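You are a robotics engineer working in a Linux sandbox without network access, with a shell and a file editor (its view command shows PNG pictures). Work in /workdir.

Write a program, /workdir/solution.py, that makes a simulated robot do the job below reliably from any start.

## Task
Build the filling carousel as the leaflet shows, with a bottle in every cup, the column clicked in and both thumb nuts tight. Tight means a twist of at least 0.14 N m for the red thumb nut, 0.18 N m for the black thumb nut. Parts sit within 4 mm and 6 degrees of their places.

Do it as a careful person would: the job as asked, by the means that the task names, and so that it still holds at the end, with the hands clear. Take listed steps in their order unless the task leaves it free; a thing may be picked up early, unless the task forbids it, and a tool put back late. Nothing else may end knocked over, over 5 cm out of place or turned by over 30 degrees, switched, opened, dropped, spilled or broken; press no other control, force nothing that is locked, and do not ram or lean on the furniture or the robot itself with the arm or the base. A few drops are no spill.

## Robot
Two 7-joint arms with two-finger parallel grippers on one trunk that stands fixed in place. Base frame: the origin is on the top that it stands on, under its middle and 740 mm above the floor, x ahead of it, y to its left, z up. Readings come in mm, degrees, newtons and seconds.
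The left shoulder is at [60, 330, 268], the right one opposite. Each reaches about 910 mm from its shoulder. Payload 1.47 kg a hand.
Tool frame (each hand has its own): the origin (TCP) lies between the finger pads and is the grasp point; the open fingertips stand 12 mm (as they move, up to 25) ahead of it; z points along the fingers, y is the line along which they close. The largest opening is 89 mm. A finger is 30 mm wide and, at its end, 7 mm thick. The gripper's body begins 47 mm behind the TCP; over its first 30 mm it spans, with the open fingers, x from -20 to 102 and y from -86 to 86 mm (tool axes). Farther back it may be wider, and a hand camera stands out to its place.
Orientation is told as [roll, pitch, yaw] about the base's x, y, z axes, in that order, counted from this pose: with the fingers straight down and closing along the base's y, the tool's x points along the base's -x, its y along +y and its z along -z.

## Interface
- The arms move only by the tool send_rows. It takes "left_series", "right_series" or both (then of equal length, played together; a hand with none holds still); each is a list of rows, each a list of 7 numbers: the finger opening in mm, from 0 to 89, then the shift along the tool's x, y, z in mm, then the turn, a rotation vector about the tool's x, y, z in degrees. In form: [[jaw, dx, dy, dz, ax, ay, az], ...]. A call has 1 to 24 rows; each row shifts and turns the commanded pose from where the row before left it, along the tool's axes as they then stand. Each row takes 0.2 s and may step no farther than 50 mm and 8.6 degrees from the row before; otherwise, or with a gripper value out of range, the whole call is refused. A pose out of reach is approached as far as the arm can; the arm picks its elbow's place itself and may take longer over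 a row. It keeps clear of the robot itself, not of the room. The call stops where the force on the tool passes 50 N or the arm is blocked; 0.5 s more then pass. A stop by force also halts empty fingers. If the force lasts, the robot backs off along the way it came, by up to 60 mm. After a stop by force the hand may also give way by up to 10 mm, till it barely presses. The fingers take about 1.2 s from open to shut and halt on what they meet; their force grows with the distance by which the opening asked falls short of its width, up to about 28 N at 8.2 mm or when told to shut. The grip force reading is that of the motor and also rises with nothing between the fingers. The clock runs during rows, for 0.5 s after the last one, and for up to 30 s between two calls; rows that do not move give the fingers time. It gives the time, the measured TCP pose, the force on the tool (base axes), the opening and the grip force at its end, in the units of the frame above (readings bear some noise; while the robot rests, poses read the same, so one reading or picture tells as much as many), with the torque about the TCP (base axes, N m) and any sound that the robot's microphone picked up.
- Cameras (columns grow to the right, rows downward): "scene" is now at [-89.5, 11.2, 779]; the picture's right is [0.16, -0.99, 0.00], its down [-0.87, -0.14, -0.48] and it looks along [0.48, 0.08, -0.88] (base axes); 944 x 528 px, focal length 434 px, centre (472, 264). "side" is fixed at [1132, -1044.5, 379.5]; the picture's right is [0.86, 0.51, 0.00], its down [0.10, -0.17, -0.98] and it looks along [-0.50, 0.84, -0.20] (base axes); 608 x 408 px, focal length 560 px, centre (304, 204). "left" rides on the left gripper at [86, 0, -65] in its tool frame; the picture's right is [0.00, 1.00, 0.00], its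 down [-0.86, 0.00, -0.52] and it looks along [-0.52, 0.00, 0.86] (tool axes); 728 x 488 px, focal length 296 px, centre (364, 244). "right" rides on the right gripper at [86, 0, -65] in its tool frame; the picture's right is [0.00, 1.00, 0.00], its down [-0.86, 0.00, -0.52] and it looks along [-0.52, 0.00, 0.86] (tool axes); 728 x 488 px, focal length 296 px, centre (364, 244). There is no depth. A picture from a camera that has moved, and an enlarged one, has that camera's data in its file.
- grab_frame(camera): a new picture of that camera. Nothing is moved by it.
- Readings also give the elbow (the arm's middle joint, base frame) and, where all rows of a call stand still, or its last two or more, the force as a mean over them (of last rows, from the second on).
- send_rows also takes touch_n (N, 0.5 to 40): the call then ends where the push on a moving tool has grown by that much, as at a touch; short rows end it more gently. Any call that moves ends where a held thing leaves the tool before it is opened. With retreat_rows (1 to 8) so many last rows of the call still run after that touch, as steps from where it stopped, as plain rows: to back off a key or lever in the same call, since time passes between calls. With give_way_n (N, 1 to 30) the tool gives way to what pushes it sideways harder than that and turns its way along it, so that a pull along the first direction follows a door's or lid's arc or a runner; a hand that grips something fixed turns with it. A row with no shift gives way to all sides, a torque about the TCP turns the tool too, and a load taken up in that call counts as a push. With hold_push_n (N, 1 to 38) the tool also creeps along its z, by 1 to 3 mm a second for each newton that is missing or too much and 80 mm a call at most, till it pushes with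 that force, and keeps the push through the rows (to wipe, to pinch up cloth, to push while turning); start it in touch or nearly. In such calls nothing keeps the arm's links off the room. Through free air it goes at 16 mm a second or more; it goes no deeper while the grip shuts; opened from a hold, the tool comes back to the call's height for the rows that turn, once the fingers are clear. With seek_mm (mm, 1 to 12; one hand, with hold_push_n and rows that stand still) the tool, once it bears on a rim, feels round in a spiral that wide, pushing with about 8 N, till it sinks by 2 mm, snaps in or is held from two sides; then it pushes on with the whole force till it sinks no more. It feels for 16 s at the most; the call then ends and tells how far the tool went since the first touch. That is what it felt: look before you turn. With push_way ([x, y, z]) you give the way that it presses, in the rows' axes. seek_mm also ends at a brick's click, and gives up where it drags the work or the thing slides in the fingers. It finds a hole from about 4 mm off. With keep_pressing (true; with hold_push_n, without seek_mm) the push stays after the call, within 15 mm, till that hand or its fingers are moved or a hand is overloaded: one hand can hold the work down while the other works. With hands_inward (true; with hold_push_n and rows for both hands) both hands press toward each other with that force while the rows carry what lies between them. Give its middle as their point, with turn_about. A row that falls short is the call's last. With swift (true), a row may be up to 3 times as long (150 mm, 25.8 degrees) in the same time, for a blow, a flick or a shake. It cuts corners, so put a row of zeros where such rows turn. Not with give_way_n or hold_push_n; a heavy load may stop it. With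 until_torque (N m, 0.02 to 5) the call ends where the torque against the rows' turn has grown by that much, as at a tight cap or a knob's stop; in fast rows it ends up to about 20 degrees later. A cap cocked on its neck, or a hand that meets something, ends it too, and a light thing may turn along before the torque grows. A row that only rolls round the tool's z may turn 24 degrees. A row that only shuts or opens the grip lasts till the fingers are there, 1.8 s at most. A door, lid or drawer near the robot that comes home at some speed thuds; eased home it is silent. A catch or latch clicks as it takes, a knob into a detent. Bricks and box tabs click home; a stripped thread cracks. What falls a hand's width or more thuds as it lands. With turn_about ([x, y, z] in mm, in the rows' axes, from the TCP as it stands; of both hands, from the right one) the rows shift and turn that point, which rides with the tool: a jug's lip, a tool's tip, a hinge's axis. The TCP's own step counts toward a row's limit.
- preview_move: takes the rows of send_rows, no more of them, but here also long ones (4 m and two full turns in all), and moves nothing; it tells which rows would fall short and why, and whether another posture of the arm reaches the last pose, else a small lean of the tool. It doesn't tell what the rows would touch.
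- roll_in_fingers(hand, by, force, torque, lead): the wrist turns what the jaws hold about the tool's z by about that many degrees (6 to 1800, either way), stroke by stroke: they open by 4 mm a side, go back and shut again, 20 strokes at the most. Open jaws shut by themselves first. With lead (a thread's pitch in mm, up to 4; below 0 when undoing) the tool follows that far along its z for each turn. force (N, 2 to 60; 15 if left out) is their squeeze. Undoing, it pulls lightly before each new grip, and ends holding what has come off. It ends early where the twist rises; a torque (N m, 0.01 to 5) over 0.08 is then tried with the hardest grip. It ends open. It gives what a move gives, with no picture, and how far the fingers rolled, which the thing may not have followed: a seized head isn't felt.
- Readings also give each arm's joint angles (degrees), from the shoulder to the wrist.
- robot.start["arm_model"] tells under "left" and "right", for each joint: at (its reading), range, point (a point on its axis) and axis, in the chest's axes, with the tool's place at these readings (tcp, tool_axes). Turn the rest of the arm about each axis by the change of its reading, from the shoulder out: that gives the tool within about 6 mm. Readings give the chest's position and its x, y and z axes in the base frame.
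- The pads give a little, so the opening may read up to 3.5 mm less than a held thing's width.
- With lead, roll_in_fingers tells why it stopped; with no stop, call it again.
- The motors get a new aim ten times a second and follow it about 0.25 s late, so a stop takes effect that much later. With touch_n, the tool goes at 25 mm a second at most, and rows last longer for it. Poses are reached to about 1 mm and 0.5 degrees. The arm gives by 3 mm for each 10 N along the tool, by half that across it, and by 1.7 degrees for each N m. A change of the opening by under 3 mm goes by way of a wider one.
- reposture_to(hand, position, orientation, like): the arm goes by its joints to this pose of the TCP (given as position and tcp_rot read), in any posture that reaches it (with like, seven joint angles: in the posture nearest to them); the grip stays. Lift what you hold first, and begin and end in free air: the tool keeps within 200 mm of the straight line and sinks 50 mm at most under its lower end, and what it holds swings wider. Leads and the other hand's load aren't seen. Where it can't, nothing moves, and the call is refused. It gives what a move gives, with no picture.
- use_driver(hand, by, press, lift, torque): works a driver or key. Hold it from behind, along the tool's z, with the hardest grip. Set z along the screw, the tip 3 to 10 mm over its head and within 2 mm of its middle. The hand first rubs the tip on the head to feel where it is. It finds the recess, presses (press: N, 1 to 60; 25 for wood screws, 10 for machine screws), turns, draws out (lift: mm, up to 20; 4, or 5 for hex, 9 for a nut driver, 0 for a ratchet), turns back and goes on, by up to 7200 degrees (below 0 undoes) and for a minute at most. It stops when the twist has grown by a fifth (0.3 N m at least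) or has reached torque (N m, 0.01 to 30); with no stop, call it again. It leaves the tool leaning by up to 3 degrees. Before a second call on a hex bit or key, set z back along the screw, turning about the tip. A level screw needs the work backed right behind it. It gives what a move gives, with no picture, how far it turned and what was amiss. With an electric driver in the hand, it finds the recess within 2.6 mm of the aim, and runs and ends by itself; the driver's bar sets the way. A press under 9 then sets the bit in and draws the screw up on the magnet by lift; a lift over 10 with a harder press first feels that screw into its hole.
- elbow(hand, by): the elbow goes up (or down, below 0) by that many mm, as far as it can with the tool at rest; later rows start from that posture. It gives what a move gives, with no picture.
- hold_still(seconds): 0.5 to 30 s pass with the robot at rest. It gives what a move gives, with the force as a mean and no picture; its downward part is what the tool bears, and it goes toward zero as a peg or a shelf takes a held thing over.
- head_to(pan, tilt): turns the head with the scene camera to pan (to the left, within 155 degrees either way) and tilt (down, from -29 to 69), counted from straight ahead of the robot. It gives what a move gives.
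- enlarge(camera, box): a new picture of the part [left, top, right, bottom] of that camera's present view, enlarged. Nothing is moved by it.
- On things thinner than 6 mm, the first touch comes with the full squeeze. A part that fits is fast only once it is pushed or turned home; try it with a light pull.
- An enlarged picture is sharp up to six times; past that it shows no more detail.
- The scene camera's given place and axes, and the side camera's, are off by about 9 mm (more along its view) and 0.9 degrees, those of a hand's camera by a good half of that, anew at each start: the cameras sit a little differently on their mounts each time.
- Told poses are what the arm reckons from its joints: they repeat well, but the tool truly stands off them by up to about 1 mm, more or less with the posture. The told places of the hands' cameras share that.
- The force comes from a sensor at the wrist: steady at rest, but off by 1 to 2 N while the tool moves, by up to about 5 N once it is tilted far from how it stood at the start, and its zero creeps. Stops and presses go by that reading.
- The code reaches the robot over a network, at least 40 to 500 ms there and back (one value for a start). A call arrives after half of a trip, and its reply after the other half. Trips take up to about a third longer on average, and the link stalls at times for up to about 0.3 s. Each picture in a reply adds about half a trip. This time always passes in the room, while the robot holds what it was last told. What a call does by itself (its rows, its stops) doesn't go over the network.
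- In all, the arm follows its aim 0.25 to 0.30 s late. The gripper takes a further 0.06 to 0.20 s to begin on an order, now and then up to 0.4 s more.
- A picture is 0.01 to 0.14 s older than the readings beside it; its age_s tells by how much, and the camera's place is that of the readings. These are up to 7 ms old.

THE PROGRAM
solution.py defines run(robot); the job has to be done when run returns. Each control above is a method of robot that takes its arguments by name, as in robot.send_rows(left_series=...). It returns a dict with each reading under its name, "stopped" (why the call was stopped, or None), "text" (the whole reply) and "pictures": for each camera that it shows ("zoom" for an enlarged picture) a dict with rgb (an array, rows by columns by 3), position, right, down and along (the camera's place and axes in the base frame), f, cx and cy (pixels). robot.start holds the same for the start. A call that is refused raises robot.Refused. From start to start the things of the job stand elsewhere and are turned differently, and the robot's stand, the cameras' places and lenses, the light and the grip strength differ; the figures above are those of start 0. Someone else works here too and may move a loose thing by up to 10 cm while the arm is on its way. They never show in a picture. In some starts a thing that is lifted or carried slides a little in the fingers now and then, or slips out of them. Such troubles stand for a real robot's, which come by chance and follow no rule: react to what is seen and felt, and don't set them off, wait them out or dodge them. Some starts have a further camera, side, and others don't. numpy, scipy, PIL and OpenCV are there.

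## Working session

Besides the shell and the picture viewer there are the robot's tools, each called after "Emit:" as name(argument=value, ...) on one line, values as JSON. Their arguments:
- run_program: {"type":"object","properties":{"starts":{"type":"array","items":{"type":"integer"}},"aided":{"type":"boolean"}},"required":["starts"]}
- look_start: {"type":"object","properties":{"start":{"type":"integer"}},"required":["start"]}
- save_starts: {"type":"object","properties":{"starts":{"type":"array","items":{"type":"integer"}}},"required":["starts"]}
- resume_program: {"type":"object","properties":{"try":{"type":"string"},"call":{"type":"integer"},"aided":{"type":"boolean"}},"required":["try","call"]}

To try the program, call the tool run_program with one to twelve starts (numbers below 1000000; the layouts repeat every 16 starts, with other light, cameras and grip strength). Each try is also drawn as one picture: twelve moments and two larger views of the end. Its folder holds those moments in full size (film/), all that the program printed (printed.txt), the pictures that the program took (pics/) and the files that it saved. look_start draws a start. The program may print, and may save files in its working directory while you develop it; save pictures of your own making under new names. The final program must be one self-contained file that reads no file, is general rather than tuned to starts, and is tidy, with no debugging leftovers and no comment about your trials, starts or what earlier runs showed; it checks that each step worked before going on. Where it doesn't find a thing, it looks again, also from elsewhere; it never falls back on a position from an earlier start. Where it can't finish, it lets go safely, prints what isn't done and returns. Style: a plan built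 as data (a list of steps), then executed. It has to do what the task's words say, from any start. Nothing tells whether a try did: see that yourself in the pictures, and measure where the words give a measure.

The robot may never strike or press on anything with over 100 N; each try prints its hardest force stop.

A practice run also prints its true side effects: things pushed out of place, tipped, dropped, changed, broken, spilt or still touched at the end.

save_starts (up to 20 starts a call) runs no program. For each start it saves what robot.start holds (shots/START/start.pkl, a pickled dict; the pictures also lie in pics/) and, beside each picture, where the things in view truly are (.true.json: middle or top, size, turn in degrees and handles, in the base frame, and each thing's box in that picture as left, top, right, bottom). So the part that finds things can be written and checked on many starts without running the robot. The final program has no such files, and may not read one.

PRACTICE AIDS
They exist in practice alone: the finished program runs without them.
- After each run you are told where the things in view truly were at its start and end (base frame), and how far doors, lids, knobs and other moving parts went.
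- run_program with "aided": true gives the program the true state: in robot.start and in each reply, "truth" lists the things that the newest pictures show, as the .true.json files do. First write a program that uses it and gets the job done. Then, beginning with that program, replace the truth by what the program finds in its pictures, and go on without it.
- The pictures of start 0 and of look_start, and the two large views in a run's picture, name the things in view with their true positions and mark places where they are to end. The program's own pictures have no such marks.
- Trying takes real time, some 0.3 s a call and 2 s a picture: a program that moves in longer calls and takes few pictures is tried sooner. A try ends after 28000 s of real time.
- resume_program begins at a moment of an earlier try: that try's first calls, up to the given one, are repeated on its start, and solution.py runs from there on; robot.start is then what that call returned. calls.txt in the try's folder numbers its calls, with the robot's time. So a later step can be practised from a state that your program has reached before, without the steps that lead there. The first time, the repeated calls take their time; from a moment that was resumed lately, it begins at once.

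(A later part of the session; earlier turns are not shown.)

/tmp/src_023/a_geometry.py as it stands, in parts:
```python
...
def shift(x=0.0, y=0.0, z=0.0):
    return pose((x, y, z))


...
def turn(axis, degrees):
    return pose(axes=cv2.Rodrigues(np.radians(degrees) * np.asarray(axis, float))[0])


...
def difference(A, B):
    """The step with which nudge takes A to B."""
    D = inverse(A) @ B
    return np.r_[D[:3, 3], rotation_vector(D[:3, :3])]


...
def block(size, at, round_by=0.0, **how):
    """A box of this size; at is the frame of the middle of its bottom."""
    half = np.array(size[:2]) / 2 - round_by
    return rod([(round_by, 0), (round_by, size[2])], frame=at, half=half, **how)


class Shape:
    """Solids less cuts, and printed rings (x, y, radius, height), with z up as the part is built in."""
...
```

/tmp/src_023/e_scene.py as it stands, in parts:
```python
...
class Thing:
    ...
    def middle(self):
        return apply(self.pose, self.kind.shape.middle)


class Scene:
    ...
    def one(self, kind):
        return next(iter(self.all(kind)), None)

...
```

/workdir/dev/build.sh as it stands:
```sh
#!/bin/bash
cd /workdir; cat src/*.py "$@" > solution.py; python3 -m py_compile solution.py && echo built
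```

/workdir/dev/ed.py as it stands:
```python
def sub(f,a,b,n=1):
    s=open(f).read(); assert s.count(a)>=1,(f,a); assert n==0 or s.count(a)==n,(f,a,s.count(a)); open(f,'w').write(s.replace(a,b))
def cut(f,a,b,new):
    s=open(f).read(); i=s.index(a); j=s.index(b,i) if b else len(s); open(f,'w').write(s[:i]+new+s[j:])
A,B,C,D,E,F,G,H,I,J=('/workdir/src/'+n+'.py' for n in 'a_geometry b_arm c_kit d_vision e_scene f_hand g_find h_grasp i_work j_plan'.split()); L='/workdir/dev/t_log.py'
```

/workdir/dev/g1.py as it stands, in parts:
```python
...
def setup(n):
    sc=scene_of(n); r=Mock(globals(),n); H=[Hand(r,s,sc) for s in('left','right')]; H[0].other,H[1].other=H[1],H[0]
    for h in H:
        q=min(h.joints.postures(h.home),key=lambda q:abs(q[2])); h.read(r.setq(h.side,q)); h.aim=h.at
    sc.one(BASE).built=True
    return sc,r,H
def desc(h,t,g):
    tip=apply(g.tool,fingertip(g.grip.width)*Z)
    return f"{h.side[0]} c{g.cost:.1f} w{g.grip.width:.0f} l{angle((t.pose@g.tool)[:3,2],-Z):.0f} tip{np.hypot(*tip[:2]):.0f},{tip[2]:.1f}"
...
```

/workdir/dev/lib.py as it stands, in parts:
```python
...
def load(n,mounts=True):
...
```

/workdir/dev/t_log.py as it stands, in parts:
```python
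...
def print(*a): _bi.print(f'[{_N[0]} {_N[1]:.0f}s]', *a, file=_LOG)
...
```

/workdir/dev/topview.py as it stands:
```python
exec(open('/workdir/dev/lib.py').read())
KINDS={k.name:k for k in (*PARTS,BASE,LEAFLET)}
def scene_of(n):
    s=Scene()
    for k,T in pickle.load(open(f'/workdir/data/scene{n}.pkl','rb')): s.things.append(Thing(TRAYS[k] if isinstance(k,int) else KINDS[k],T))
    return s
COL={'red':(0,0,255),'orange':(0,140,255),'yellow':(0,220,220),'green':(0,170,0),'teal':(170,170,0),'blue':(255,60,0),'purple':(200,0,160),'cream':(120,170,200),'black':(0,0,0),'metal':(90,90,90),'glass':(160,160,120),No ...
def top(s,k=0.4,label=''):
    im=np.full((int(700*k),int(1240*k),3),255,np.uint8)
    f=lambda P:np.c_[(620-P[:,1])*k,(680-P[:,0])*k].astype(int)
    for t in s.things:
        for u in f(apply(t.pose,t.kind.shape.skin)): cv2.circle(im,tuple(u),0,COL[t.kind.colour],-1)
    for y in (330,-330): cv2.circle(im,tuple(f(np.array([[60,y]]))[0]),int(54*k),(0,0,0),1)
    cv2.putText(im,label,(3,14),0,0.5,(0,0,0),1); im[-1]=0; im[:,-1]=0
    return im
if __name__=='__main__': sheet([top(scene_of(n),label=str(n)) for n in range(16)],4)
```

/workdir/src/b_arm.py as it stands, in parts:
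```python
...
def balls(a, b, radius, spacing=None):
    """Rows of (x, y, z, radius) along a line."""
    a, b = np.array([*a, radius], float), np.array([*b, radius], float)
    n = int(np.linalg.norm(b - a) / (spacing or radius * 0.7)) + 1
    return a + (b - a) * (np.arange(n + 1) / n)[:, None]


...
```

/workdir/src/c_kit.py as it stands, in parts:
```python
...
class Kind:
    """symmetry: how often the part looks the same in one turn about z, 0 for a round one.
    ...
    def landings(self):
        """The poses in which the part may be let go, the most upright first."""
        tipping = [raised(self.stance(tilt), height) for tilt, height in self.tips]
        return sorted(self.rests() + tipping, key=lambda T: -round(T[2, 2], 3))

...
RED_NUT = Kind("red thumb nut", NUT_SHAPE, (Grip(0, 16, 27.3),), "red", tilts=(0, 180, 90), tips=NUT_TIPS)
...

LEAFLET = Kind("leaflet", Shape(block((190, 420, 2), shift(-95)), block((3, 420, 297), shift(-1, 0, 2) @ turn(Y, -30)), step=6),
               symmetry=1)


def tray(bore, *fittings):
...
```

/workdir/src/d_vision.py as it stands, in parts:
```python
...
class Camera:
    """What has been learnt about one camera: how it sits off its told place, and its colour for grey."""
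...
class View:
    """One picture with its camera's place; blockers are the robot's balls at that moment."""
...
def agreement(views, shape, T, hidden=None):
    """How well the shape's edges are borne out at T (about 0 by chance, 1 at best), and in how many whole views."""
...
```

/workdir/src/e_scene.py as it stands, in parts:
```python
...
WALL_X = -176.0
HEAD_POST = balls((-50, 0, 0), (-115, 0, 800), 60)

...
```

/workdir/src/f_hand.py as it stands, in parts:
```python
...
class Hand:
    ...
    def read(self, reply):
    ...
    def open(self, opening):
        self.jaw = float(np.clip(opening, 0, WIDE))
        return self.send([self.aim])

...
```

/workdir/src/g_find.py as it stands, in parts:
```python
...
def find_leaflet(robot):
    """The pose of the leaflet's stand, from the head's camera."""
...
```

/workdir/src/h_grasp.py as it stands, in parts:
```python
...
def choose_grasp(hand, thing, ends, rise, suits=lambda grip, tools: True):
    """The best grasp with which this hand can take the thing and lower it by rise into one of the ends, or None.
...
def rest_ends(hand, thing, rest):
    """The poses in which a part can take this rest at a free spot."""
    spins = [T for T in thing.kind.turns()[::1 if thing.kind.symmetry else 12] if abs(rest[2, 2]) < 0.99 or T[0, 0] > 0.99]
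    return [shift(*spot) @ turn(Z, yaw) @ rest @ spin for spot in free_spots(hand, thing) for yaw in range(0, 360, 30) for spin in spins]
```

```bash
cd /workdir; cat src/i_*.py
```

```text
# ---------------------------------------------------------------- taking a part

def close_look(hand, thing, T=None):
    shape = thing.kind.shape
    return hand.look(hand.box_round(apply(thing.pose if T is None else T, shape.middle), shape.radius + 8))


def track(scene, thing, views):
    """Refits a loose part to views that were just taken."""
    kind, hidden = thing.kind, scene.hider(thing)
    T = settle(scene, views, kind, thing.pose, hidden, spread=(4, 4, 2, 3, 3, 4), reaches=(6, 3, 1.5, 0.8))
    score, seen = likeness(views[-1:], kind, T, hidden)
    if score < LIKELY and seen > 0.3:
        raise Lost(f"the {kind.name} is not where it was", thing)
    thing.pose = T


def widest_opening(hand, thing, width, poses):
    """An opening with as much play round the part as its neighbours allow."""
    def room(play):
        rows = placed_all(np.array(chain(poses[0], poses[1:], 4, 8)), hand_balls(round(width + 2 * play)))
        own = thing.kind.shape.distance(apply(inverse(thing.pose), rows[:, :3])) - rows[:, 3]
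        return min(hand.scene.room(rows, [thing]).min(), own.min())

    enough = min(room(PLAY) - 0.3, 2.5)
    return width + 2 * next((play for play in (10, 7, 5) if room(play) >= enough), PLAY)


def pick(hand, thing, grasp):
    def poses():
        return fetch_poses(thing, thing.pose @ grasp.tool)

    name, width, planned = thing.kind.name, grasp.grip.width, thing.pose
    opening = widest_opening(hand, thing, width, poses()[1:3])
    hand.tried.append(poses()[2])
    hand.open(opening)
    hand.travel(poses()[0], poses()[1:], grasp.posture)
    views = [close_look(hand, thing)]
    track(hand.scene, thing, views)
    if thing.kind.shape.stray(planned, thing.pose) > 7:
        raise Trouble(f"the {name} lies otherwise than it seemed")
    hand.check_reach(*poses()[1:])
    hand.go(poses()[1])
    views.append(close_look(hand, thing))
    track(hand.scene, thing, views)
    near, T, up = poses()[1:]
    hand.go(near)
    hand.move(T, touch_n=7)
    arrived = gap(hand.at, T) < 2.5
    if arrived:
        hand.open(0)
    if not arrived or not -3.6 - grasp.grip.give < hand.width - width < 2.5:
        hand.barred.append(T)
        hand.open(opening)
        hand.move(backed(hand.aim, gap(near, hand.aim) + 20))
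        raise Lost(f"the fingers did not {'get' if arrived else 'reach'} the {name}", thing)
    hand.load, hand.hold, hand.grip = thing, inverse(grasp.tool), grasp.grip
    if hand.move(raised(T, 8), touch_n=12)["stopped"]:
        hand.move(T)
        let_go(hand, thing)
        raise Trouble(f"the {name} is held fast")
    hand.go(up, step=20)


# ---------------------------------------------------------------- setting a part

@dataclass(eq=False)
class Step:
    """seat: the part's pose on the thing onto which it goes. rise: how far above the seat it is still free.
    drop: how far above the seat it is let go. twist: the least torque for a nut. part: set once the step is done."""
    action: Callable
    kind: Kind
    onto: Kind
    seat: np.ndarray
    rise: float
    drop: float = 0.0
    twist: float = 0.0
    part: Thing = None

    def suits(self, grip, tools):
        """Which tool poses in the part's frame will do: a nut has to be held along its axis."""
        along = (tools[..., 2, 2] < -0.999) & (np.linalg.norm(tools[..., :2, 3], axis=-1) < 2)
        return (along | (not self.twist)) & (not grip.give)


def blended(old, new, shape, noise, share):
    """A new measurement, drawn toward the old one where the two differ by no more than noise."""
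    return new if shape.stray(old, new) > noise else between(old, new, share)


def check_hold(hand):
    """Measures how the part sits in the fingers; gives how far it has slid."""
    thing, kind, hidden = hand.load, hand.load.kind, hand.scene.hider(hand.load)
    views, pads = [close_look(hand, thing, hand.at @ hand.hold)], hand.at @ shift(z=15)
    spin = 3 if kind.symmetry and not hand.grip.sides else 0.2

    def fitted(leeway, dx=0, dz=0, pitch=0):
        start = nudge(pads, (dx, 0, dz, 0, pitch, 0)) @ inverse(pads) @ thing.pose
        T = fit(views, kind.shape, start, (leeway, 0.2, leeway, 0.3, 1.5 * leeway, spin), hidden, (5, 2.5, 1.2, 0.6), pads)
        return likeness(views, kind, T, hidden)[0], T

    score, T = fitted(0.25)
    still = kind.shape.stray(thing.pose, T) < 1.5
    if score < SURE or not still:
        others = [fitted(2.5, *slide) for slide in itertools.product((-6, 0, 6), (-5, 0, 5, 10), (-10, 0, 10))]
        score, T = max([(score + 0.06 * still, T), *others], key=lambda pair: pair[0])
    if score < 0.8 * LIKELY:
        raise Trouble(f"the {kind.name} does not sit in the fingers as it should")
    slid = kind.shape.stray(thing.pose, T)
    thing.pose, hand.hold = T, inverse(hand.at) @ T
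    return slid


def check_base(hand, onto):
    """Measures the base, with all that is built on it, and the part that is to take the next one."""
    scene, base = hand.scene, hand.scene.one(BASE)
    views, hidden = [hand.look()], scene.hider(base)
    T = fit(views, BASE.shape, base.pose, (3, 3, 0, 0, 0, 1), hidden, (5, 2.5, 1.2))
    score, seen = agreement(views, BASE.shape, T, hidden)
    if score < LIKELY and seen > 0.3:
        raise Lost("the base is not where it was", base)
    if views[0].frame[2, 2] < -0.6 and score > LIKELY:
        hand.base = blended(base.pose, T, BASE.shape, 5, 0.35)
        scene.move_base(hand.base)
    if onto is not base:
        views, shape, hidden = [close_look(hand, onto)], onto.kind.shape, scene.hider(onto)
        T = fit(views, shape, onto.pose, (1, 1, 0, 0, 0, 2), hidden, (3, 1.5, 0.7))
        if agreement(views, shape, T, hidden)[0] > LIKELY:
            onto.pose = blended(onto.pose, T, shape, 3, 0.6)


def seek(hand, push):
    """Feels round for the hole while pressing straight down."""
    down = -Z @ hand.at[:3, :3]
    reply = hand.send([hand.aim] * 6, hold_push_n=push, seek_mm=4, push_way=down.tolist())
    hand.aim = hand.at
    hand.feel_load()
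    return reply


def sink(hand, T):
    """Lowers the part by touch to just past the tool pose T; gives how far above T it came to rest."""
    hand.move(raised(hand.aim, T[2, 3] - 3.5 - hand.aim[2, 3]), touch_n=6)
    return hand.at[2, 3] - T[2, 3]


def insert(hand, step, T):
    """Lowers the part onto its seat, feeling for the way in wherever it bears on a rim."""
    home = min(0.45 * step.rise, 5)
    for _ in range(4):
        before = hand.at[2, 3]
        if sink(hand, T) < home:
            return
        seek(hand, 10)
        if hand.at[2, 3] > before - 1.5:
            break
    raise Trouble(f"the {step.kind.name} does not go down onto its seat")


def lock(hand, step, T):
    """Dips the pin into the nearest notch, draws the turntable by it over the hole, and inserts it."""
    scene, turntable = hand.scene, hand.scene.one(TURNTABLE)
    turntable.pose = fit([hand.look()], TURNTABLE.shape, turntable.pose, (0.5, 0.5, 0, 0, 0, 8), scene.hider(turntable), (10, 5, 2.5, 1))
    stud = scene.one(BASE).pose @ STUD
    askew = wrap(heading(inverse(stud) @ turntable.pose), 60)
    if abs(askew) > 1:
        notch = stud @ turn(Z, askew) @ inverse(stud) @ T
        hand.go(raised(notch, step.rise + 4), step=20)
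        insert(hand, step, raised(notch, 15.5))
        hand.go(raised(T, 13), step=3, swing=2)
    insert(hand, step, T)
    turntable.pose = stud @ shift(z=turntable.pose[2, 3])


def press(hand, push):
    hand.move(raised(hand.aim, -push / 2), touch_n=push)


def click(hand, step, T):
    """Pushes the column down till it is heard to snap in, or else holds against a light pull."""
    hand.heard = ""
    insert(hand, step, T)
    for push in (12, 24, 36):
        if "snap" in hand.heard:
            return
        press(hand, push)
    holds = hand.move(raised(hand.aim, 10), step=0.5, touch_n=4)["stopped"]
    press(hand, 24)
    if not holds:
        raise Trouble("the column does not click in")


def roll(hand, sense, **options):
    """Rolls a nut on or off for as long as one call lasts; gives why that stopped, if it did."""
    reply = hand.call("roll_in_fingers", by=1800 * sense, lead=PITCH * sense, **options)
    hand.jaw = hand.width
    return reply["stopped"]


def screw(hand, step, T):
    """Runs the nut down its thread and pulls it tight; takes it off again where that fails."""
    if sink(hand, T) > step.rise + 1.5:
        seek(hand, 8)
    if hand.at[2, 3] - T[2, 3] > step.rise + 1.5:
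        raise Trouble(f"the {step.kind.name} does not find its thread")
    thing, hand.load = hand.load, None
    thing.pose = T @ hand.hold
    for _ in range(6):
        stopped, above = roll(hand, 1, torque=1.2 * step.twist), hand.at[2, 3] - T[2, 3]
        if stopped and above > 3:
            break
        if above < -1.5:
            hand.go(raised(hand.aim, -above))
        if stopped and tighten(hand, step.twist):
            return
    for _ in range(4):
        roll(hand, -1, force=28)
        if hand.width < hand.grip.width + 2:
            hand.load, hand.jaw = thing, 0.0
            break
    raise Trouble(f"the {step.kind.name} does not come tight")


def tighten(hand, twist):
    """Turns the nut on with the hardest grip; gives whether the wrist felt well more than the twist.

    It ends with a push, which keeps what the nut sits on clicked in.
    """
    if not hand.joints.trace(hand.q, chain(hand.aim, [hand.aim @ turn(Z, 50)], 20, 8)):
        hand.go(hand.aim @ turn(Z, -60))
    rest, most, opening = hand.moment[2], 0.0, hand.jaw
    hand.open(0)
    for _ in range(16):
        hand.move(hand.aim @ turn(Z, 2.5))
        most = max(most, hand.moment[2] - rest)
        if most > max(1.3 * twist, twist + 0.07):
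            break
    press(hand, 12)
    hand.open(opening)
    hand.aim = hand.at
    return most > 1.15 * twist


def let_go(hand, thing):
    hand.load = None
    hand.open(max(hand.jaw, hand.grip.width + 2 * PLAY))
    hand.aim = hand.at
    hand.go(backed(hand.aim, stand_off(thing, hand.at) + 20), step=20)


def seat_poses(scene, step):
    seat = raised(scene.one(step.onto).pose @ step.seat, step.drop)
    return [seat @ T for T in step.kind.turns()]


def place(hand, step):
    """Takes the held part to its seat, does the step's action, lets go and looks whether it sits."""
    scene, thing, onto = hand.scene, hand.load, hand.scene.one(step.onto)
    scene.move_base(hand.base)
    end = choose_end(hand, seat_poses(scene, step), step.rise) if step.suits(hand.grip, inverse(hand.hold)) else None
    if end is None:
        put_down(hand)
        raise Trouble(f"the {step.kind.name} could not be set as it was held")
    seat = inverse(onto.pose) @ end
    above, *then = set_poses(end @ inverse(hand.hold), step.rise)
    hand.tried.append(then[0])
    hand.travel(above, then)
    if check_hold(hand) > 4 or not step.suits(hand.grip, inverse(hand.hold)):
        raise Trouble(f"the {thing.kind.name} has slid in the fingers")
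    check_base(hand, onto)
    T = onto.pose @ seat @ inverse(hand.hold)
    hand.check_reach(*set_poses(T, step.rise))
    hand.go(raised(T, step.rise + 25))
    hand.go(raised(T, step.rise + 4), step=20)
    step.action(hand, step, T)
    thing.pose = onto.pose @ step.seat
    let_go(hand, thing)
    if not sits(scene, thing, [close_look(hand, thing)]):
        check_seat(hand, thing)
    thing.built, step.part = True, thing


def sits(scene, thing, views):
    """Whether the views bear out that the part is where it belongs."""
    kind, hidden = thing.kind, scene.hider(thing)
    T = fit(views, kind.shape, thing.pose, (0.5, 0.5, 0.25, 0.7, 0.7, 2), hidden, (4, 2, 1, 0.6))
    return likeness(views, kind, T, hidden)[0] > LIKELY and near_enough(kind, thing.pose, T, 2.5, 3)


def near_enough(kind, A, B, distance, degrees):
    off = difference(A @ shift(*kind.shape.middle), B @ shift(*kind.shape.middle))
    return np.linalg.norm(off[:3]) < distance and np.linalg.norm(off[3:]) < degrees


def check_seat(hand, thing):
    """Looks at a doubtful part from all sides."""
    kind, hidden = thing.kind, hand.scene.hider(thing)
    views = views_round(hand, thing.middle, kind.shape.radius + 25, max(200, 370 - thing.middle[2]))
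    if not views or sits(hand.scene, thing, views):
        return
    poses = [fit(views, kind.shape, raised(thing.pose, up), (3, 3, 4, 6, 6, 6), hidden, (8, 5, 2.5, 1.2, 0.6)) for up in (0, 6, 12, 18)]
    T = max(poses, key=lambda T: likeness(views, kind, T, hidden)[0])
    score, seen = likeness(views, kind, T, hidden)
    if score < 0.8 * LIKELY and seen > 0.8:
        raise Lost(f"the {kind.name} is not on its seat", thing)
    if score > LIKELY and not near_enough(kind, thing.pose, T, 4, 5):
        thing.pose = T
        raise Trouble(f"the {kind.name} sits askew")


def put_down(hand, rests=None):
    """Sets what the hand holds on a free spot, in the first of the rests that the hold allows."""
    thing = hand.load
    ends = (choose_end(hand, rest_ends(hand, thing, rest), 10) for rest in rests or thing.kind.landings())
    end = next((end for end in ends if end is not None), None)
    if end is None:
        raise Trouble(f"there is no spot for the {thing.kind.name}")
    above, *then = set_poses(end @ inverse(hand.hold), 10)
    hand.travel(above, then)
    with suppress(Trouble):
        check_hold(hand)
    T = end @ inverse(hand.hold)
    hand.go(raised(T, 22))
    hand.move(raised(T, -6), touch_n=3)
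    thing.pose = hand.at @ hand.hold
    let_go(hand, thing)
    track(hand.scene, thing, [close_look(hand, thing)])


# ---------------------------------------------------------------- one step

def next_part(scene, hands, kind):
    """The loose part of this kind that has the most room round it; it is searched for where none is known."""
    for _ in range(2):
        if not scene.loose(kind):
            look_everywhere(scene, hands)
    if not scene.loose(kind):
        raise Trouble(f"the {kind.name} was not found")
    return max(scene.loose(kind), key=lambda thing: thing.middle[0])


def in_turn(hands, thing):
    """Each hand, the nearer first, with the other one out of the way."""
    for hand in sorted(hands, key=lambda hand: -hand.sign * thing.middle[1]):
        hand.other.park()
        yield hand


def take(scene, hands, step, thing):
    """Picks the part up in a grasp that can set it; gives the hand, or None where there is no such grasp."""
    for hand in in_turn(hands, thing):
        grasp = choose_grasp(hand, thing, seat_poses(scene, step), step.rise, step.suits)
        if grasp:
            pick(hand, thing, grasp)
            return hand
    return None


def move_aside(hands, thing):
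    """Takes the part to an open spot and sets it there as upright as one grasp allows."""
    for rest in thing.kind.landings():
        for hand in in_turn(hands, thing):
            grasp = choose_grasp(hand, thing, rest_ends(hand, thing, rest), 10)
            if grasp:
                pick(hand, thing, grasp)
                return put_down(hand, [rest])
    raise Trouble(f"neither hand can take the {thing.kind.name}")


def back_off(hand):
    """Takes the hand up out of whatever it was doing."""
    if not hand.load and hand.jaw < hand.width + 3:
        hand.open(hand.width + 8)
    hand.aim = hand.at
    if hand.load:
        hand.move(raised(hand.at, max(min(175 - (hand.at @ hand.hold)[2, 3], 120), 0) if near_base(hand) else 0), step=15)
    else:
        hand.move(backed(hand.at, 40), step=20)


def near_base(hand):
    return np.linalg.norm((hand.at[:3, 3] - hand.scene.one(BASE).middle)[:2]) < 130


def recover(scene, hands, trouble):
    """Brings the hands into the open, and finds what was lost."""
    for hand in hands:
        if not hand.parked():
            back_off(hand)
    if isinstance(trouble, Lost) and trouble.thing.kind is BASE:
        find_base_again(scene, max(hands, key=lambda hand: hand.load is not None))
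    elif isinstance(trouble, Lost) and trouble.thing in scene.things:
        scene.things.remove(trouble.thing)
        look_round(scene, hands, trouble.thing.middle)


def carry_out(scene, hands, step):
    """Does one step, trying again in other ways where something goes wrong."""
    troubles, said, with_this_hold = [], [], 0
    for hand in hands:
        hand.tried, hand.barred = [], []
    for _ in range(16):
        try:
            while troubles:
                recover(scene, hands, troubles.pop())
            hand = next((hand for hand in hands if hand.load), None)
            if hand and with_this_hold >= 3:
                put_down(hand)
                continue
            if not hand:
                thing, with_this_hold = next_part(scene, hands, step.kind), 0
                hand = take(scene, hands, step, thing)
                if not hand:
                    move_aside(hands, thing)
                    continue
            with_this_hold += 1
            return place(hand, step)
        except Trouble as trouble:
            print(f"{step.kind.name}: {trouble}")
            troubles.append(trouble)
            said.append(str(trouble))
            if said.count(said[-1]) > 5:
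                break
    raise Trouble(f"the {step.kind.name} could not be built in")


def inspect(scene, hands, plan):
    """Looks over the whole carousel and reopens the steps whose parts have left their seats."""
    hand, base = max(hands, key=lambda hand: not hand.parked()), scene.one(BASE)
    views = views_round(hand, apply(base.pose, (10, 0, 90)), 135, 350)
    scene.move_base(fit(views, BASE.shape, base.pose, (3, 3, 0, 0, 0, 1), scene.hider(base), (5, 2.5, 1.2)) if views else base.pose)
    for step in plan:
        thing = step.part
        shows = agreement(views, step.kind.shape, thing.pose, scene.hider(thing))[1] > 1
        if shows and not sits(scene, thing, views):
            try:
                check_seat(hand, thing)
            except Trouble as trouble:
                print(f"{step.kind.name}: {trouble}")
                thing.built, step.part = False, None
                recover(scene, hands, trouble)


def leave(hands):
    """Sets down what is still held and takes the hands away."""
    for hand in sorted(hands, key=Hand.parked):
        with suppress(Trouble):
            if hand.load:
                back_off(hand)
                put_down(hand)
        with suppress(Trouble):
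            if hand.load:
                hand.move(raised(hand.at, -hand.at[2, 3]), touch_n=3)
                let_go(hand, hand.load)
        with suppress(Trouble):
            hand.park()
```

```bash
cd /workdir; cat dev/t_log.py dev/t_drop.py dev/show.sh dev/g4.py dev/g1.py
```

```text
# ======== dev logging (not part of the solution)
import pickle as _pk, time as _tm, builtins as _bi, os as _os
_LOG = open('log.txt', 'w', buffering=1); _N = [0, 0.0]
np.set_printoptions(precision=1, suppress=True, linewidth=200)
def print(*a): _bi.print(f'[{_N[0]} {_N[1]:.0f}s]', *a, file=_LOG)
class _Robot:
    def __init__(s, r): s.r = r; s.start = r.start; s.Refused = r.Refused; s.truth = r.start.get('truth')
    def __getattr__(s, name):
        f = getattr(s.r, name)
        def g(**k):
            try: rep = f(**k)
            except s.Refused as e:
                print('REFUSED', name, e); raise
            _N[0] += 1; _N[1] = rep.get('time_s', _N[1])
            if rep.get('truth'): s.truth = rep['truth']
            h = k.get('hand') or ('left' if 'left_series' in k else 'right')
            opt = ' '.join(f'{a[:5]}={b if not isinstance(b,float) else round(b,2)}' for a, b in k.items() if a in ('touch_n', 'hold_push_n', 'torque', 'until_torque'))
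            words = [l for l in rep.get('text', '').split('\n') if l and not any(l.startswith(w) for w in ('left_', 'right_', 'time_s', 'chest', 'head pan', 'truth', 'left joints', 'right joints'))]
            words = ' / '.join(words).replace('the force on the tool changed by as much as was asked', 'TOUCH').replace("; the commanded pose now lies on the row's line, as far along as the tool got", '').replace('; the commanded pose is now the measured one', '').replace('stopped in row', 'row').replace(' tool went since the first touch', '')
            if 'short' in words: print('  SHORT', name, words[:300])
            elif name in ('send_rows', 'roll_in_fingers', 'reposture_to', 'hold_still') and (opt or rep['stopped'] or 'heard' in words):
                print('  ' if 'heard' in words or rep['stopped'] and 'TOUCH' not in words else '    ', name[:4], h[0], opt, '|', words[:300], '| F', np.array(rep[h + '_force']), 'w', rep[h + '_width'], 'at', np.array(rep[h + '_position']))
            return rep
        return g
def _wrap(name, before=None, after=None):
    f = globals()[name]
    def g(*a, **k):
        st = before(*a, **k) if before else None; t0 = _tm.process_time()
        r = f(*a, **k)
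        if after: after(st, r, _tm.process_time() - t0, *a, **k)
        return r
    globals()[name] = g
_S = {}
_look = Hand.look
def _look2(self, box=None):
    v = _look(self, box); v.n = _N[0]; _S['view'] = v; _S['hands'] = (self, self.other) if self.sign > 0 else (self.other, self)
    _os.makedirs('views', exist_ok=True)
    cv2.imwrite(f'views/{_N[0]}.png', v.rgb[..., ::-1], [cv2.IMWRITE_PNG_COMPRESSION, 1])
    _pk.dump(dict(side=self.side, told=v.told, f=v.f, centre=v.centre, blockers=v.blockers, mount=self.camera.mount, white=self.camera.white, at=self.at, width=self.width, q=self.q,
                  things=_things(self.scene), load=self.scene.things.index(self.load) if self.load else None, truth=self.robot.truth), open(f'views/{_N[0]}.pkl', 'wb'))
    return v
Hand.look = _look2
def _things(scene): return [(TRAYS.index(t.kind) if t.kind in TRAYS else t.kind.name, t.pose, t.built) for t in scene.things]
def _err(thing):
    tr = _S['hands'][0].robot.truth
    if not tr: return ''
    tr = tr['things'] if isinstance(tr, dict) else tr
    key = thing.kind.name.replace('funnel arm', 'l arm').replace('funnel', 'r funnel')
    c = [np.array(t['centre']) - thing.middle for t in tr if key in t['name']]
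    return 'err ' + str(min(c, key=np.linalg.norm)) if c else ''
def _d(A, B, kind):
    return np.r_[apply(B, kind.shape.middle) - apply(A, kind.shape.middle), rotation_vector(B[:3, :3] @ A[:3, :3].T)]
_wrap('survey', None, lambda st, r, t, scene, hands: print('survey', f'{t:.0f}cpu', [k.name for k in PARTS if len(scene.all(k)) < k.count], [h.camera.mount for h in hands]))
_wrap('choose_grasp', None, lambda st, g, t, hand, thing, *a, **k: print('==', thing.kind.name, thing.middle.round(), f't{angle(thing.pose[:3,2],Z):.0f}', hand.side, g and f'cost {g.cost:.1f} w{g.grip.width} slant {angle((thing.pose@g.tool)[:3,2],-Z):.0f} tip {apply(g.tool,fingertip(g.grip.width)*Z)}', f'{t:.0f}cpu'))
_wrap('track', lambda scene, thing, views: thing.pose, lambda st, r, t, scene, thing, views: print('     track', _d(st, thing.pose, thing.kind), '%.2f %.2f' % likeness(views[-1:], thing.kind, thing.pose, scene.hider(thing))))
_wrap('check_hold', lambda hand, *a: hand.hold, lambda st, r, t, hand, *a: print('     hold' if r < 1.5 else ' SLID', hand.load.kind.name, _d(st, hand.hold, hand.load.kind), 'w', hand.width, _err(hand.load), 'g', -hand.at[2, :3], '%.2f %.2f' % likeness([_S['view']], hand.load.kind, hand.load.pose, hand.scene.hider(hand.load))))
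_wrap('check_base', lambda hand, onto: (hand.scene.one(BASE).pose, onto.pose), lambda st, r, t, hand, onto: print('     base', _d(st[0], hand.scene.one(BASE).pose, BASE)[[0, 1, 5]], 'onto', _d(st[1], onto.pose, onto.kind)))
_wrap('sink', None, lambda st, r, t, hand, T: print('     sink', round(r, 1)))
_wrap('seek', lambda hand, push: hand.at, lambda st, r, t, hand, push: None)
_wrap('tighten', None, lambda st, r, t, hand, twist: print('   tighten', r, _S.pop('mz', None)))
_mv = Hand.move
def _mv2(self, *a, **k):
    r = _mv(self, *a, **k)
    if self.jaw == 0 and not self.load: _S.setdefault('mz', []).append(float(self.moment[2]))
    return r
Hand.move = _mv2
def _seat(st, r, t, scene, thing, views):
    hid = scene.hider(thing); T = fit(views, thing.kind.shape, thing.pose, (0.5, 0.5, 0.25, 0.7, 0.7, 2), hid, (4, 2, 1, 0.6))
    print('     sits' if r else ' DOUBT', thing.kind.name, _d(thing.pose, T, thing.kind), '%.2f %.2f' % likeness(views, thing.kind, T, hid), _err(thing))
_wrap('sits', None, _seat)
_wrap('find_base_again', lambda scene, hand: scene.one(BASE).pose, lambda st, r, t, scene, hand: print('base again', _d(st, scene.one(BASE).pose, BASE)))
_wrap('take_stock', lambda scene, *a: {t: t.pose for t in scene.things}, lambda st, r, t, scene, *a: print('stock', f'{t:.0f}cpu', 'gone', [x.kind.name for x in st if x not in scene.things], 'new', [(x.kind.name, x.middle.round().tolist(), round(angle(x.pose[:3, 2], Z))) for x in scene.things if x not in st], 'missing', [k.name for k in PARTS if len(scene.all(k)) < k.count]))
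_wrap('put_down', lambda hand, *a: hand.load, lambda st, r, t, *a: print('put down', st.middle.round(), round(angle(st.pose[:3, 2], Z))))
_run = run
def run(robot):
    t0 = _tm.time()
    try: _run(_Robot(robot))
    except Exception:
        import traceback; print(traceback.format_exc()); _bi.print('CRASH', traceback.format_exc()[-300:])
    import resource
    print('END', _N)
    _bi.print('calls', _N[0], 'sim', round(_N[1]), 'cpu', round(_tm.process_time()), 'real', round(_tm.time() - t0), 'MB', resource.getrusage(0).ru_maxrss // 1000)

# ======== dev: let every part fall once on its way, to practise the recovery
_place = place; _dropped = set(); _rng = np.random.default_rng(DROP_SEED)
def place(hand, step):
    key = round(hand.robot.start['left_position'][0])
    if (DROP_IN is None or key in DROP_IN) and id(step) not in _dropped and (DROP_KINDS is None or step.kind.name in DROP_KINDS):
        _dropped.add(id(step)); thing = hand.load
        goal = (hand.scene.one(step.onto).pose @ step.seat)[:3, 3]; share = _rng.uniform(0.15, 0.8)
        d = (goal - thing.middle) * share; d[2] = max(goal[2] + step.rise + 35, 110) - (hand.at @ hand.hold)[2, 3]
        hand.travel(shift(*d) @ hand.at @ turn(Z, _rng.uniform(-20, 20)))
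        thing.pose = hand.at @ hand.hold; hand.load = None
        print('DROP', thing.kind.name, thing.middle.round())
        hand.open(hand.width + 8); hand.send([hand.aim] * 4)
        raise Lost('dropped on purpose', thing)
    return _place(hand, step)
_co = carry_out
def carry_out(scene, hands, step):
    try: _co(scene, hands, step)
    except Trouble as t:
        if step.kind not in (BOTTLE, RING, PIN, RED_NUT, TUBE, BLACK_NUT, LID): raise
        print('SKIPPED', t); step.part = scene.one(BASE)
#!/bin/bash
# terse view of logs: lines without deep indentation
for d in "$@"; do echo "--- $d"; grep -Ev '^\[[0-9]+ [0-9]+s\]     ' runs/$d/log.txt | grep -Ev '== .* cost [0-4]\.[0-9] ' | cut -c1-${W:-230} | uniq -f2; done
import sys; _a=sys.argv; sys.argv=['x']; __name__='x'
exec(open('/workdir/dev/g1.py').read())
sc,r,H=setup(0); t=sc.one(RED_NUT); t.pose=shift(68,-243,0)
def terms(h,q,tool):
    fixed = np.vstack([h.other.body(), HEAD_POST]); gripper = tool[(tool[:, 3] > 0) & (tool[:, 0] < 30)]
    T, points, axes = h.joints.forward(q); post, upper, fore, wrist = link_balls(points, axes); hand=placed(T,tool)
    return np.array([apart(np.vstack([upper, fore, wrist, hand]), h.other.body()) - 15,apart(np.vstack([upper, fore, wrist, hand]), HEAD_POST) - 15,apart(np.vstack([fore, wrist, hand]), post), apart(np.vstack([wrist, hand]), upper),apart(hand, fore), apart(placed(T, gripper), post[2:]) - POST_ROOM + LINK_ROOM,float(sc.room(np.vstack([upper,fore,wrist])).min()) - 6]).round()
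starts=np.array([t.pose@T for T in t.kind.turns()])
for d in directions(t.kind):
    tool = turn(Z, d[1]) @ turn(Y, d[2]) @ pose(axes=DOWN)
    if np.isfinite(slant_cost(starts,tool).min()):
        g=family(t.kind,*d); a=crowding(sc,t,starts,g)+g.costs
        for i in np.flatnonzero(np.isfinite(a.min(1))):
            T=starts[i]@g.tools[a[i].argmin()]; tl=hand_balls(34)
            for h in H:
                ts=[terms(h,q,tl) for q in h.joints.postures(T)]
                if ts:
                    b=max(ts,key=lambda x:x.min())
                    if b.min()>-30: print(d[2],i*15,h.side,'cost',round(a[i].min(),1),'back',-T[:3,2].round(2),b)
exec(open('/workdir/dev/topview.py').read().split("if __name__")[0])
sys.path.insert(0,'/workdir/dev'); from mock import Mock
def setup(n):
    sc=scene_of(n); r=Mock(globals(),n); H=[Hand(r,s,sc) for s in('left','right')]; H[0].other,H[1].other=H[1],H[0]
    for h in H:
        q=min(h.joints.postures(h.home),key=lambda q:abs(q[2])); h.read(r.setq(h.side,q)); h.aim=h.at
    sc.one(BASE).built=True
    return sc,r,H
def desc(h,t,g):
    tip=apply(g.tool,fingertip(g.grip.width)*Z)
    return f"{h.side[0]} c{g.cost:.1f} w{g.grip.width:.0f} l{angle((t.pose@g.tool)[:3,2],-Z):.0f} tip{np.hypot(*tip[:2]):.0f},{tip[2]:.1f}"
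if __name__=='__main__':
  for n in map(int,sys.argv[1:]):
    sc,r,H=setup(n); out=[]
    for st in make_plan():
        k=st.kind; t=max(sc.loose(k),key=lambda t:t.middle[0]); t0=time.time(); g=None
        for h in sorted(H,key=lambda h:-h.sign*t.middle[1]):
            g=choose_grasp(h,t,seat_poses(sc,st),st.rise,st.suits)
            if g: break
        if g:
            h.load,h.hold,h.grip=t,inverse(g.tool),g.grip
            if choose_end(h,seat_poses(sc,st),st.rise) is None: out.append(k.name+' NO END')
            h.load=None
            if g.cost>6 and k is not COLUMN: out.append(k.name+' '+desc(h,t,g))
        else:
            o=f"{k.name} aside {t.middle.round()} "
            for rest,h in itertools.product(sorted(k.rests(),key=lambda r:-r[2,2]),sorted(H,key=lambda h:-h.sign*t.middle[1])):
                g=choose_grasp(h,t,rest_ends(h,t,rest),10); spot=list(free_spots(h,t))
                if g: o+=desc(h,t,g)+f' to {spot} t{angle(rest[:3,2],Z):.0f}'; break
            out.append(o+f" {time.time()-t0:.0f}s")
        t.pose=sc.one(st.onto).pose@st.seat; t.built=True
    print(n,' | '.join(out),flush=True)
```

```bash
cd /workdir; cat > /tmp/e.py <<'EOF'
exec(open('/workdir/dev/ed.py').read())
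sub(E,"HEAD_POST = balls((-50, 0, 0), (-115, 0, 800), 60)","HEAD_POST = np.vstack([balls((-50, 0, 0), (-55, 0, 120), 60), balls((-60, 0, 120), (-115, 0, 700), 38), (-100, 0, 770, 70)])")
sub(C,"""LEAFLET = Kind("leaflet", Shape(block((190, 420, 2), shift(-95)), block((3, 420, 297), shift(-1, 0, 2) @ turn(Y, -30)), step=6),
               symmetry=1)""","""LEAFLET = Kind("leaflet", Shape(
    block((190, 420, 2), shift(-95)), block((3, 420, 297), shift(-1, 0, 2) @ turn(Y, -30)),
    *[block((4, 4, 190), shift(x, y, 2) @ turn(Y, lean)) for x, lean in ((-178, 18), (-125, 3), (-65, -14)) for y in (-125, 125)],
    step=6), symmetry=1)""")
EOF
python3 /tmp/e.py; dev/build.sh dev/t_log.py; cat dev/topview.py | head -30; OMP_NUM_THREADS=1 python3 dev/g4.py | tail -20
```

```text
built
exec(open('/workdir/dev/lib.py').read())
KINDS={k.name:k for k in (*PARTS,BASE,LEAFLET)}
def scene_of(n):
    s=Scene()
    for k,T in pickle.load(open(f'/workdir/data/scene{n}.pkl','rb')): s.things.append(Thing(TRAYS[k] if isinstance(k,int) else KINDS[k],T))
    return s
COL={'red':(0,0,255),'orange':(0,140,255),'yellow':(0,220,220),'green':(0,170,0),'teal':(170,170,0),'blue':(255,60,0),'purple':(200,0,160),'cream':(120,170,200),'black':(0,0,0),'metal':(90,90,90),'glass':(160,160,120),None:(200,200,200)}
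def top(s,k=0.4,label=''):
    im=np.full((int(700*k),int(1240*k),3),255,np.uint8)
    f=lambda P:np.c_[(620-P[:,1])*k,(680-P[:,0])*k].astype(int)
    for t in s.things:
        for u in f(apply(t.pose,t.kind.shape.skin)): cv2.circle(im,tuple(u),0,COL[t.kind.colour],-1)
    for y in (330,-330): cv2.circle(im,tuple(f(np.array([[60,y]]))[0]),int(54*k),(0,0,0),1)
    cv2.putText(im,label,(3,14),0,0.5,(0,0,0),1); im[-1]=0; im[:,-1]=0
    return im
if __name__=='__main__': sheet([top(scene_of(n),label=str(n)) for n in range(16)],4)
30 150 left cost 5.8 back [-0.43  0.25  0.87] [-17.  -9. 261. 242.  79. 419.  26.]
30 165 left cost 5.8 back [-0.48  0.13  0.87] [-29. -19. 268. 242.  80. 432.  34.]
45 0 left cost 7.4 back [ 0.71 -0.    0.71] [-24. 107. 278. 242.  76. 447.  18.]
45 0 right cost 7.4 back [ 0.71 -0.    0.71] [415. 162.  -9.  53.  74. -25.  18.]
45 90 left cost 7.6 back [0.   0.71 0.71] [ -5. -12. 210. 223.  45. 337. -16.]
45 90 right cost 7.6 back [0.   0.71 0.71] [217.  35.  10.  46.  76.  11. -15.]
45 105 right cost 7.3 back [-0.18  0.68  0.71] [229.   8.   8.  46.  77.   7.  11.]
45 120 left cost 7.3 back [-0.35  0.61  0.71] [-10.  -7. 250. 241.  77. 356.   8.]
45 120 right cost 7.3 back [-0.35  0.61  0.71] [258.  -7.   5.  41.  77.   2.  34.]
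45 135 left cost 7.3 back [-0.5   0.5   0.71] [-12.  -9. 253. 240.  79. 379.  34.]
45 135 right cost 7.3 back [-0.5   0.5   0.71] [270.  12.   3.  74.  72.  -2.  34.]
45 150 left cost 7.3 back [-0.61  0.35  0.71] [-14. -10. 262. 241.  79. 407.  30.]
45 150 right cost 7.3 back [-0.61  0.35  0.71] [304.  43.   1.  74.  73.  -6.  30.]
45 165 left cost 7.3 back [-0.68  0.18  0.71] [-19. -11. 271. 241.  77. 428.  12.]
45 165 right cost 7.3 back [-0.68  0.18  0.71] [314.  65.  -4.  62.  72. -20.  12.]
60 0 left cost 9.9 back [ 0.87 -0.    0.5 ] [-18. 125. 282. 242.  71. 448.  16.]
60 0 right cost 9.9 back [ 0.87 -0.    0.5 ] [305. 123.  -3.  83.  71. -15.  19.]
60 135 right cost 9.9 back [-0.61  0.61  0.5 ] [286. -27.   6.  93.  75.  -0.  22.]
60 150 left cost 9.9 back [-0.75  0.43  0.5 ] [-12. -19. 262. 241.  65. 398.  -7.]
60 150 right cost 9.9 back [-0.75  0.43  0.5 ] [250.   3.   3.  76.  70.  -4.  -7.]
```

```bash
cd /workdir; cat > /tmp/t1.py <<'EOF'
import sys; sys.argv=['x']; __name__='x'
exec(open('/workdir/dev/g1.py').read())
for p in [(68,-243),(90,-243),(100,-200),(120,-330),(150,-243)]:
    sc,r,H=setup(0); t=sc.one(RED_NUT); t.pose=shift(*p,0); t0=time.time(); g=None
    for rest,h in itertools.product(t.kind.landings(),sorted(H,key=lambda h:-h.sign*t.middle[1])):
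        g=choose_grasp(h,t,rest_ends(h,t,rest),10)
        if g: break
    print(p,g and desc(h,t,g), round(time.time()-t0))
for n in range(16):
    sc,r,H=setup(n); 
    r.start=pickle.load(open(f'/workdir/shots/{n}/start.pkl','rb'))
    v=[View(r.start['pictures']['scene'],Camera('scene'))]
    T=find_leaflet(r); print(n,difference(sc.one(LEAFLET).pose,T).round(1),round(agreement(v,LEAFLET.shape,T)[0],2))
EOF
OMP_NUM_THREADS=1 python3 /tmp/t1.py; grep -n "68" runs/018_start0/log.txt | head; W=200 dev/show.sh 018_start0 | head -40
```

```text
(68, -243) None 145
(90, -243) None 133
(100, -200) r c14.5 w27 l60 tip4,14.5 108
(120, -330) None 174
(150, -243) r c9.0 w27 l30 tip8,10.0 7
0 [-6.8 -5.1 -1.4 -0.6  1.1 -0.1] 0.5
1 [12.6 -2.2 -0.2  0.4  0.1  0.4] 0.47
2 [-12.3   7.4  -1.7   0.1   1.    0.4] 0.53
3 [-6.7  6.5 -0.6 -0.2  0.6  0.7] 0.53
4 [ 8.8  2.6 -0.5 -0.1  0.8 -0.8] 0.58
5 [  3.  -10.2  -0.6  -0.1   0.7   0.7] 0.51
6 [-3.9 11.  -1.9  0.   1.1  0. ] 0.54
7 [ 0.3 -4.5 -0.2  0.1  0.8 -0.5] 0.58
8 [11.9 -4.6 -0.6  0.2  0.2 -0.5] 0.45
9 [-6.5 11.1 -1.7 -0.   1.1 -0.1] 0.54
10 [ 3.1  8.2 -1.2 -0.   0.8  0.2] 0.54
11 [-8.  -1.2 -1.   0.   0.9  1.1] 0.52
12 [-18.9 -10.9  -2.1  -0.7   1.   -0.8] 0.51
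13 [-8.7 12.6 -0.7  0.2  0.8 -1.1] 0.56
14 [12.9  4.4 -0.7 -0.2  0.8  1. ] 0.51
15 [13.4 11.2  1.3  0.5 -0.5  0.1] 0.58
--- 018_start0grep: runs/018_start0/log.txt: No such file or directory
grep: runs/018_start0/log.txt: No such file or directory
```

```bash
cd /workdir; ls runs/018_start0 runs/017_start0 runs/016_start0 | head -60; W=220 dev/show.sh 017_start0 016_start0 | head -70
```

```text
runs/016_start0:
calls.txt
film
film.png
log.txt
pics
printed.txt
solution.py
views

runs/017_start0:
calls.txt
film
film.png
pics
printed.txt
solution.py

runs/018_start0:
calls.txt
film
film.png
pics
printed.txt
res.json
solution.py
--- 017_start0
--- 016_start0
[56 79s] survey 36cpu [] [array([-2.5,  2.8, -4.5, -0.5,  0.2,  0.3]), array([-3. ,  4.7,  0.8, -0.1,  0.5,  0.2])]
[95 156s] == red thumb nut [ 129. -208.    8.] t0 right None 1cpu
[97 161s] == red thumb nut [ 129. -208.    8.] t0 left None 1cpu
[97 161s] == red thumb nut [ 129. -208.    8.] t0 right cost 12.2 w27.3 slant 45 tip [-7.1  3.7 13. ] 5cpu
[103 172s] red thumb nut: the red thumb nut is not where it was
[117 187s] stock 0cpu gone [] new [('red thumb nut', [68.0, -243.0, 8.0], 0)] missing []
[117 187s] == red thumb nut [  68. -243.    8.] t0 right None 1cpu
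[119 195s] == red thumb nut [  68. -243.    8.] t0 left None 2cpu
[119 195s] == red thumb nut [  68. -243.    8.] t0 right None 6cpu
[119 195s] == red thumb nut [  68. -243.    8.] t0 left None 10cpu
[119 195s] == red thumb nut [  68. -243.    8.] t0 right None 2cpu
[119 195s] == red thumb nut [  68. -243.    8.] t0 left None 2cpu
[119 195s] == red thumb nut [  68. -243.    8.] t0 right None 0cpu
[119 195s] == red thumb nut [  68. -243.    8.] t0 left None 0cpu
[119 195s] red thumb nut: neither hand can take the red thumb nut
[119 195s] == red thumb nut [  68. -243.    8.] t0 right None 1cpu
[119 195s] == red thumb nut [  68. -243.    8.] t0 left None 2cpu
[119 195s] == red thumb nut [  68. -243.    8.] t0 right None 6cpu
[119 195s] == red thumb nut [  68. -243.    8.] t0 left None 10cpu
[119 195s] == red thumb nut [  68. -243.    8.] t0 right None 2cpu
[119 195s] == red thumb nut [  68. -243.    8.] t0 left None 3cpu
[119 195s] == red thumb nut [  68. -243.    8.] t0 right None 0cpu
[119 195s] == red thumb nut [  68. -243.    8.] t0 left None 0cpu
[119 195s] red thumb nut: neither hand can take the red thumb nut
[119 195s] == red thumb nut [  68. -243.    8.] t0 right None 1cpu
[119 195s] == red thumb nut [  68. -243.    8.] t0 left None 2cpu
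[119 195s] == red thumb nut [  68. -243.    8.] t0 right None 6cpu
[119 195s] == red thumb nut [  68. -243.    8.] t0 left None 11cpu
[119 195s] == red thumb nut [  68. -243.    8.] t0 right None 2cpu
[119 195s] == red thumb nut [  68. -243.    8.] t0 left None 3cpu
[119 195s] == red thumb nut [  68. -243.    8.] t0 right None 0cpu
[119 195s] == red thumb nut [  68. -243.    8.] t0 left None 0cpu
[119 195s] red thumb nut: neither hand can take the red thumb nut
[119 195s] == red thumb nut [  68. -243.    8.] t0 right None 1cpu
[119 195s] == red thumb nut [  68. -243.    8.] t0 left None 2cpu
[119 195s] == red thumb nut [  68. -243.    8.] t0 right None 6cpu
[119 195s] == red thumb nut [  68. -243.    8.] t0 left None 11cpu
[119 195s] == red thumb nut [  68. -243.    8.] t0 right None 2cpu
[119 195s] == red thumb nut [  68. -243.    8.] t0 left None 3cpu
[119 195s] == red thumb nut [  68. -243.    8.] t0 right None 0cpu
[119 195s] == red thumb nut [  68. -243.    8.] t0 left None 0cpu
[119 195s] red thumb nut: neither hand can take the red thumb nut
[119 195s] == red thumb nut [  68. -243.    8.] t0 right None 1cpu
[119 195s] == red thumb nut [  68. -243.    8.] t0 left None 2cpu
[119 195s] == red thumb nut [  68. -243.    8.] t0 right None 7cpu
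[119 195s] == red thumb nut [  68. -243.    8.] t0 left None 12cpu
[119 195s] == red thumb nut [  68. -243.    8.] t0 right None 2cpu
[119 195s] == red thumb nut [  68. -243.    8.] t0 left None 3cpu
[119 195s] == red thumb nut [  68. -243.    8.] t0 right None 0cpu
[119 195s] == red thumb nut [  68. -243.    8.] t0 left None 0cpu
[119 195s] red thumb nut: neither hand can take the red thumb nut
[119 195s] == red thumb nut [  68. -243.    8.] t0 right None 1cpu
[119 195s] == red thumb nut [  68. -243.    8.] t0 left None 3cpu
[119 195s] == red thumb nut [  68. -243.    8.] t0 right None 7cpu
[119 195s] == red thumb nut [  68. -243.    8.] t0 left None 12cpu
[119 195s] == red thumb nut [  68. -243.    8.] t0 right None 2cpu
[119 195s] == red thumb nut [  68. -243.    8.] t0 left None 3cpu
[119 195s] == red thumb nut [  68. -243.    8.] t0 right None 0cpu
[119 195s] == red thumb nut [  68. -243.    8.] t0 left None 0cpu
[119 195s] red thumb nut: neither hand can take the red thumb nut
[119 195s] == red thumb nut [  68. -243.    8.] t0 right None 1cpu
[119 195s] == red thumb nut [  68. -243.    8.] t0 left None 3cpu
[119 195s] == red thumb nut [  68. -243.    8.] t0 right None 7cpu
[119 195s] == red thumb nut [  68. -243.    8.] t0 left None 12cpu
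[119 195s] == red thumb nut [  68. -243.    8.] t0 right None 2cpu
[119 195s] == red thumb nut [  68. -243.    8.] t0 left None 3cpu
[119 195s] == red thumb nut [  68. -243.    8.] t0 right None 0cpu
[119 195s] == red thumb nut [  68. -243.    8.] t0 left None 0cpugrep: runs/017_start0/log.txt: No such file or directory
```

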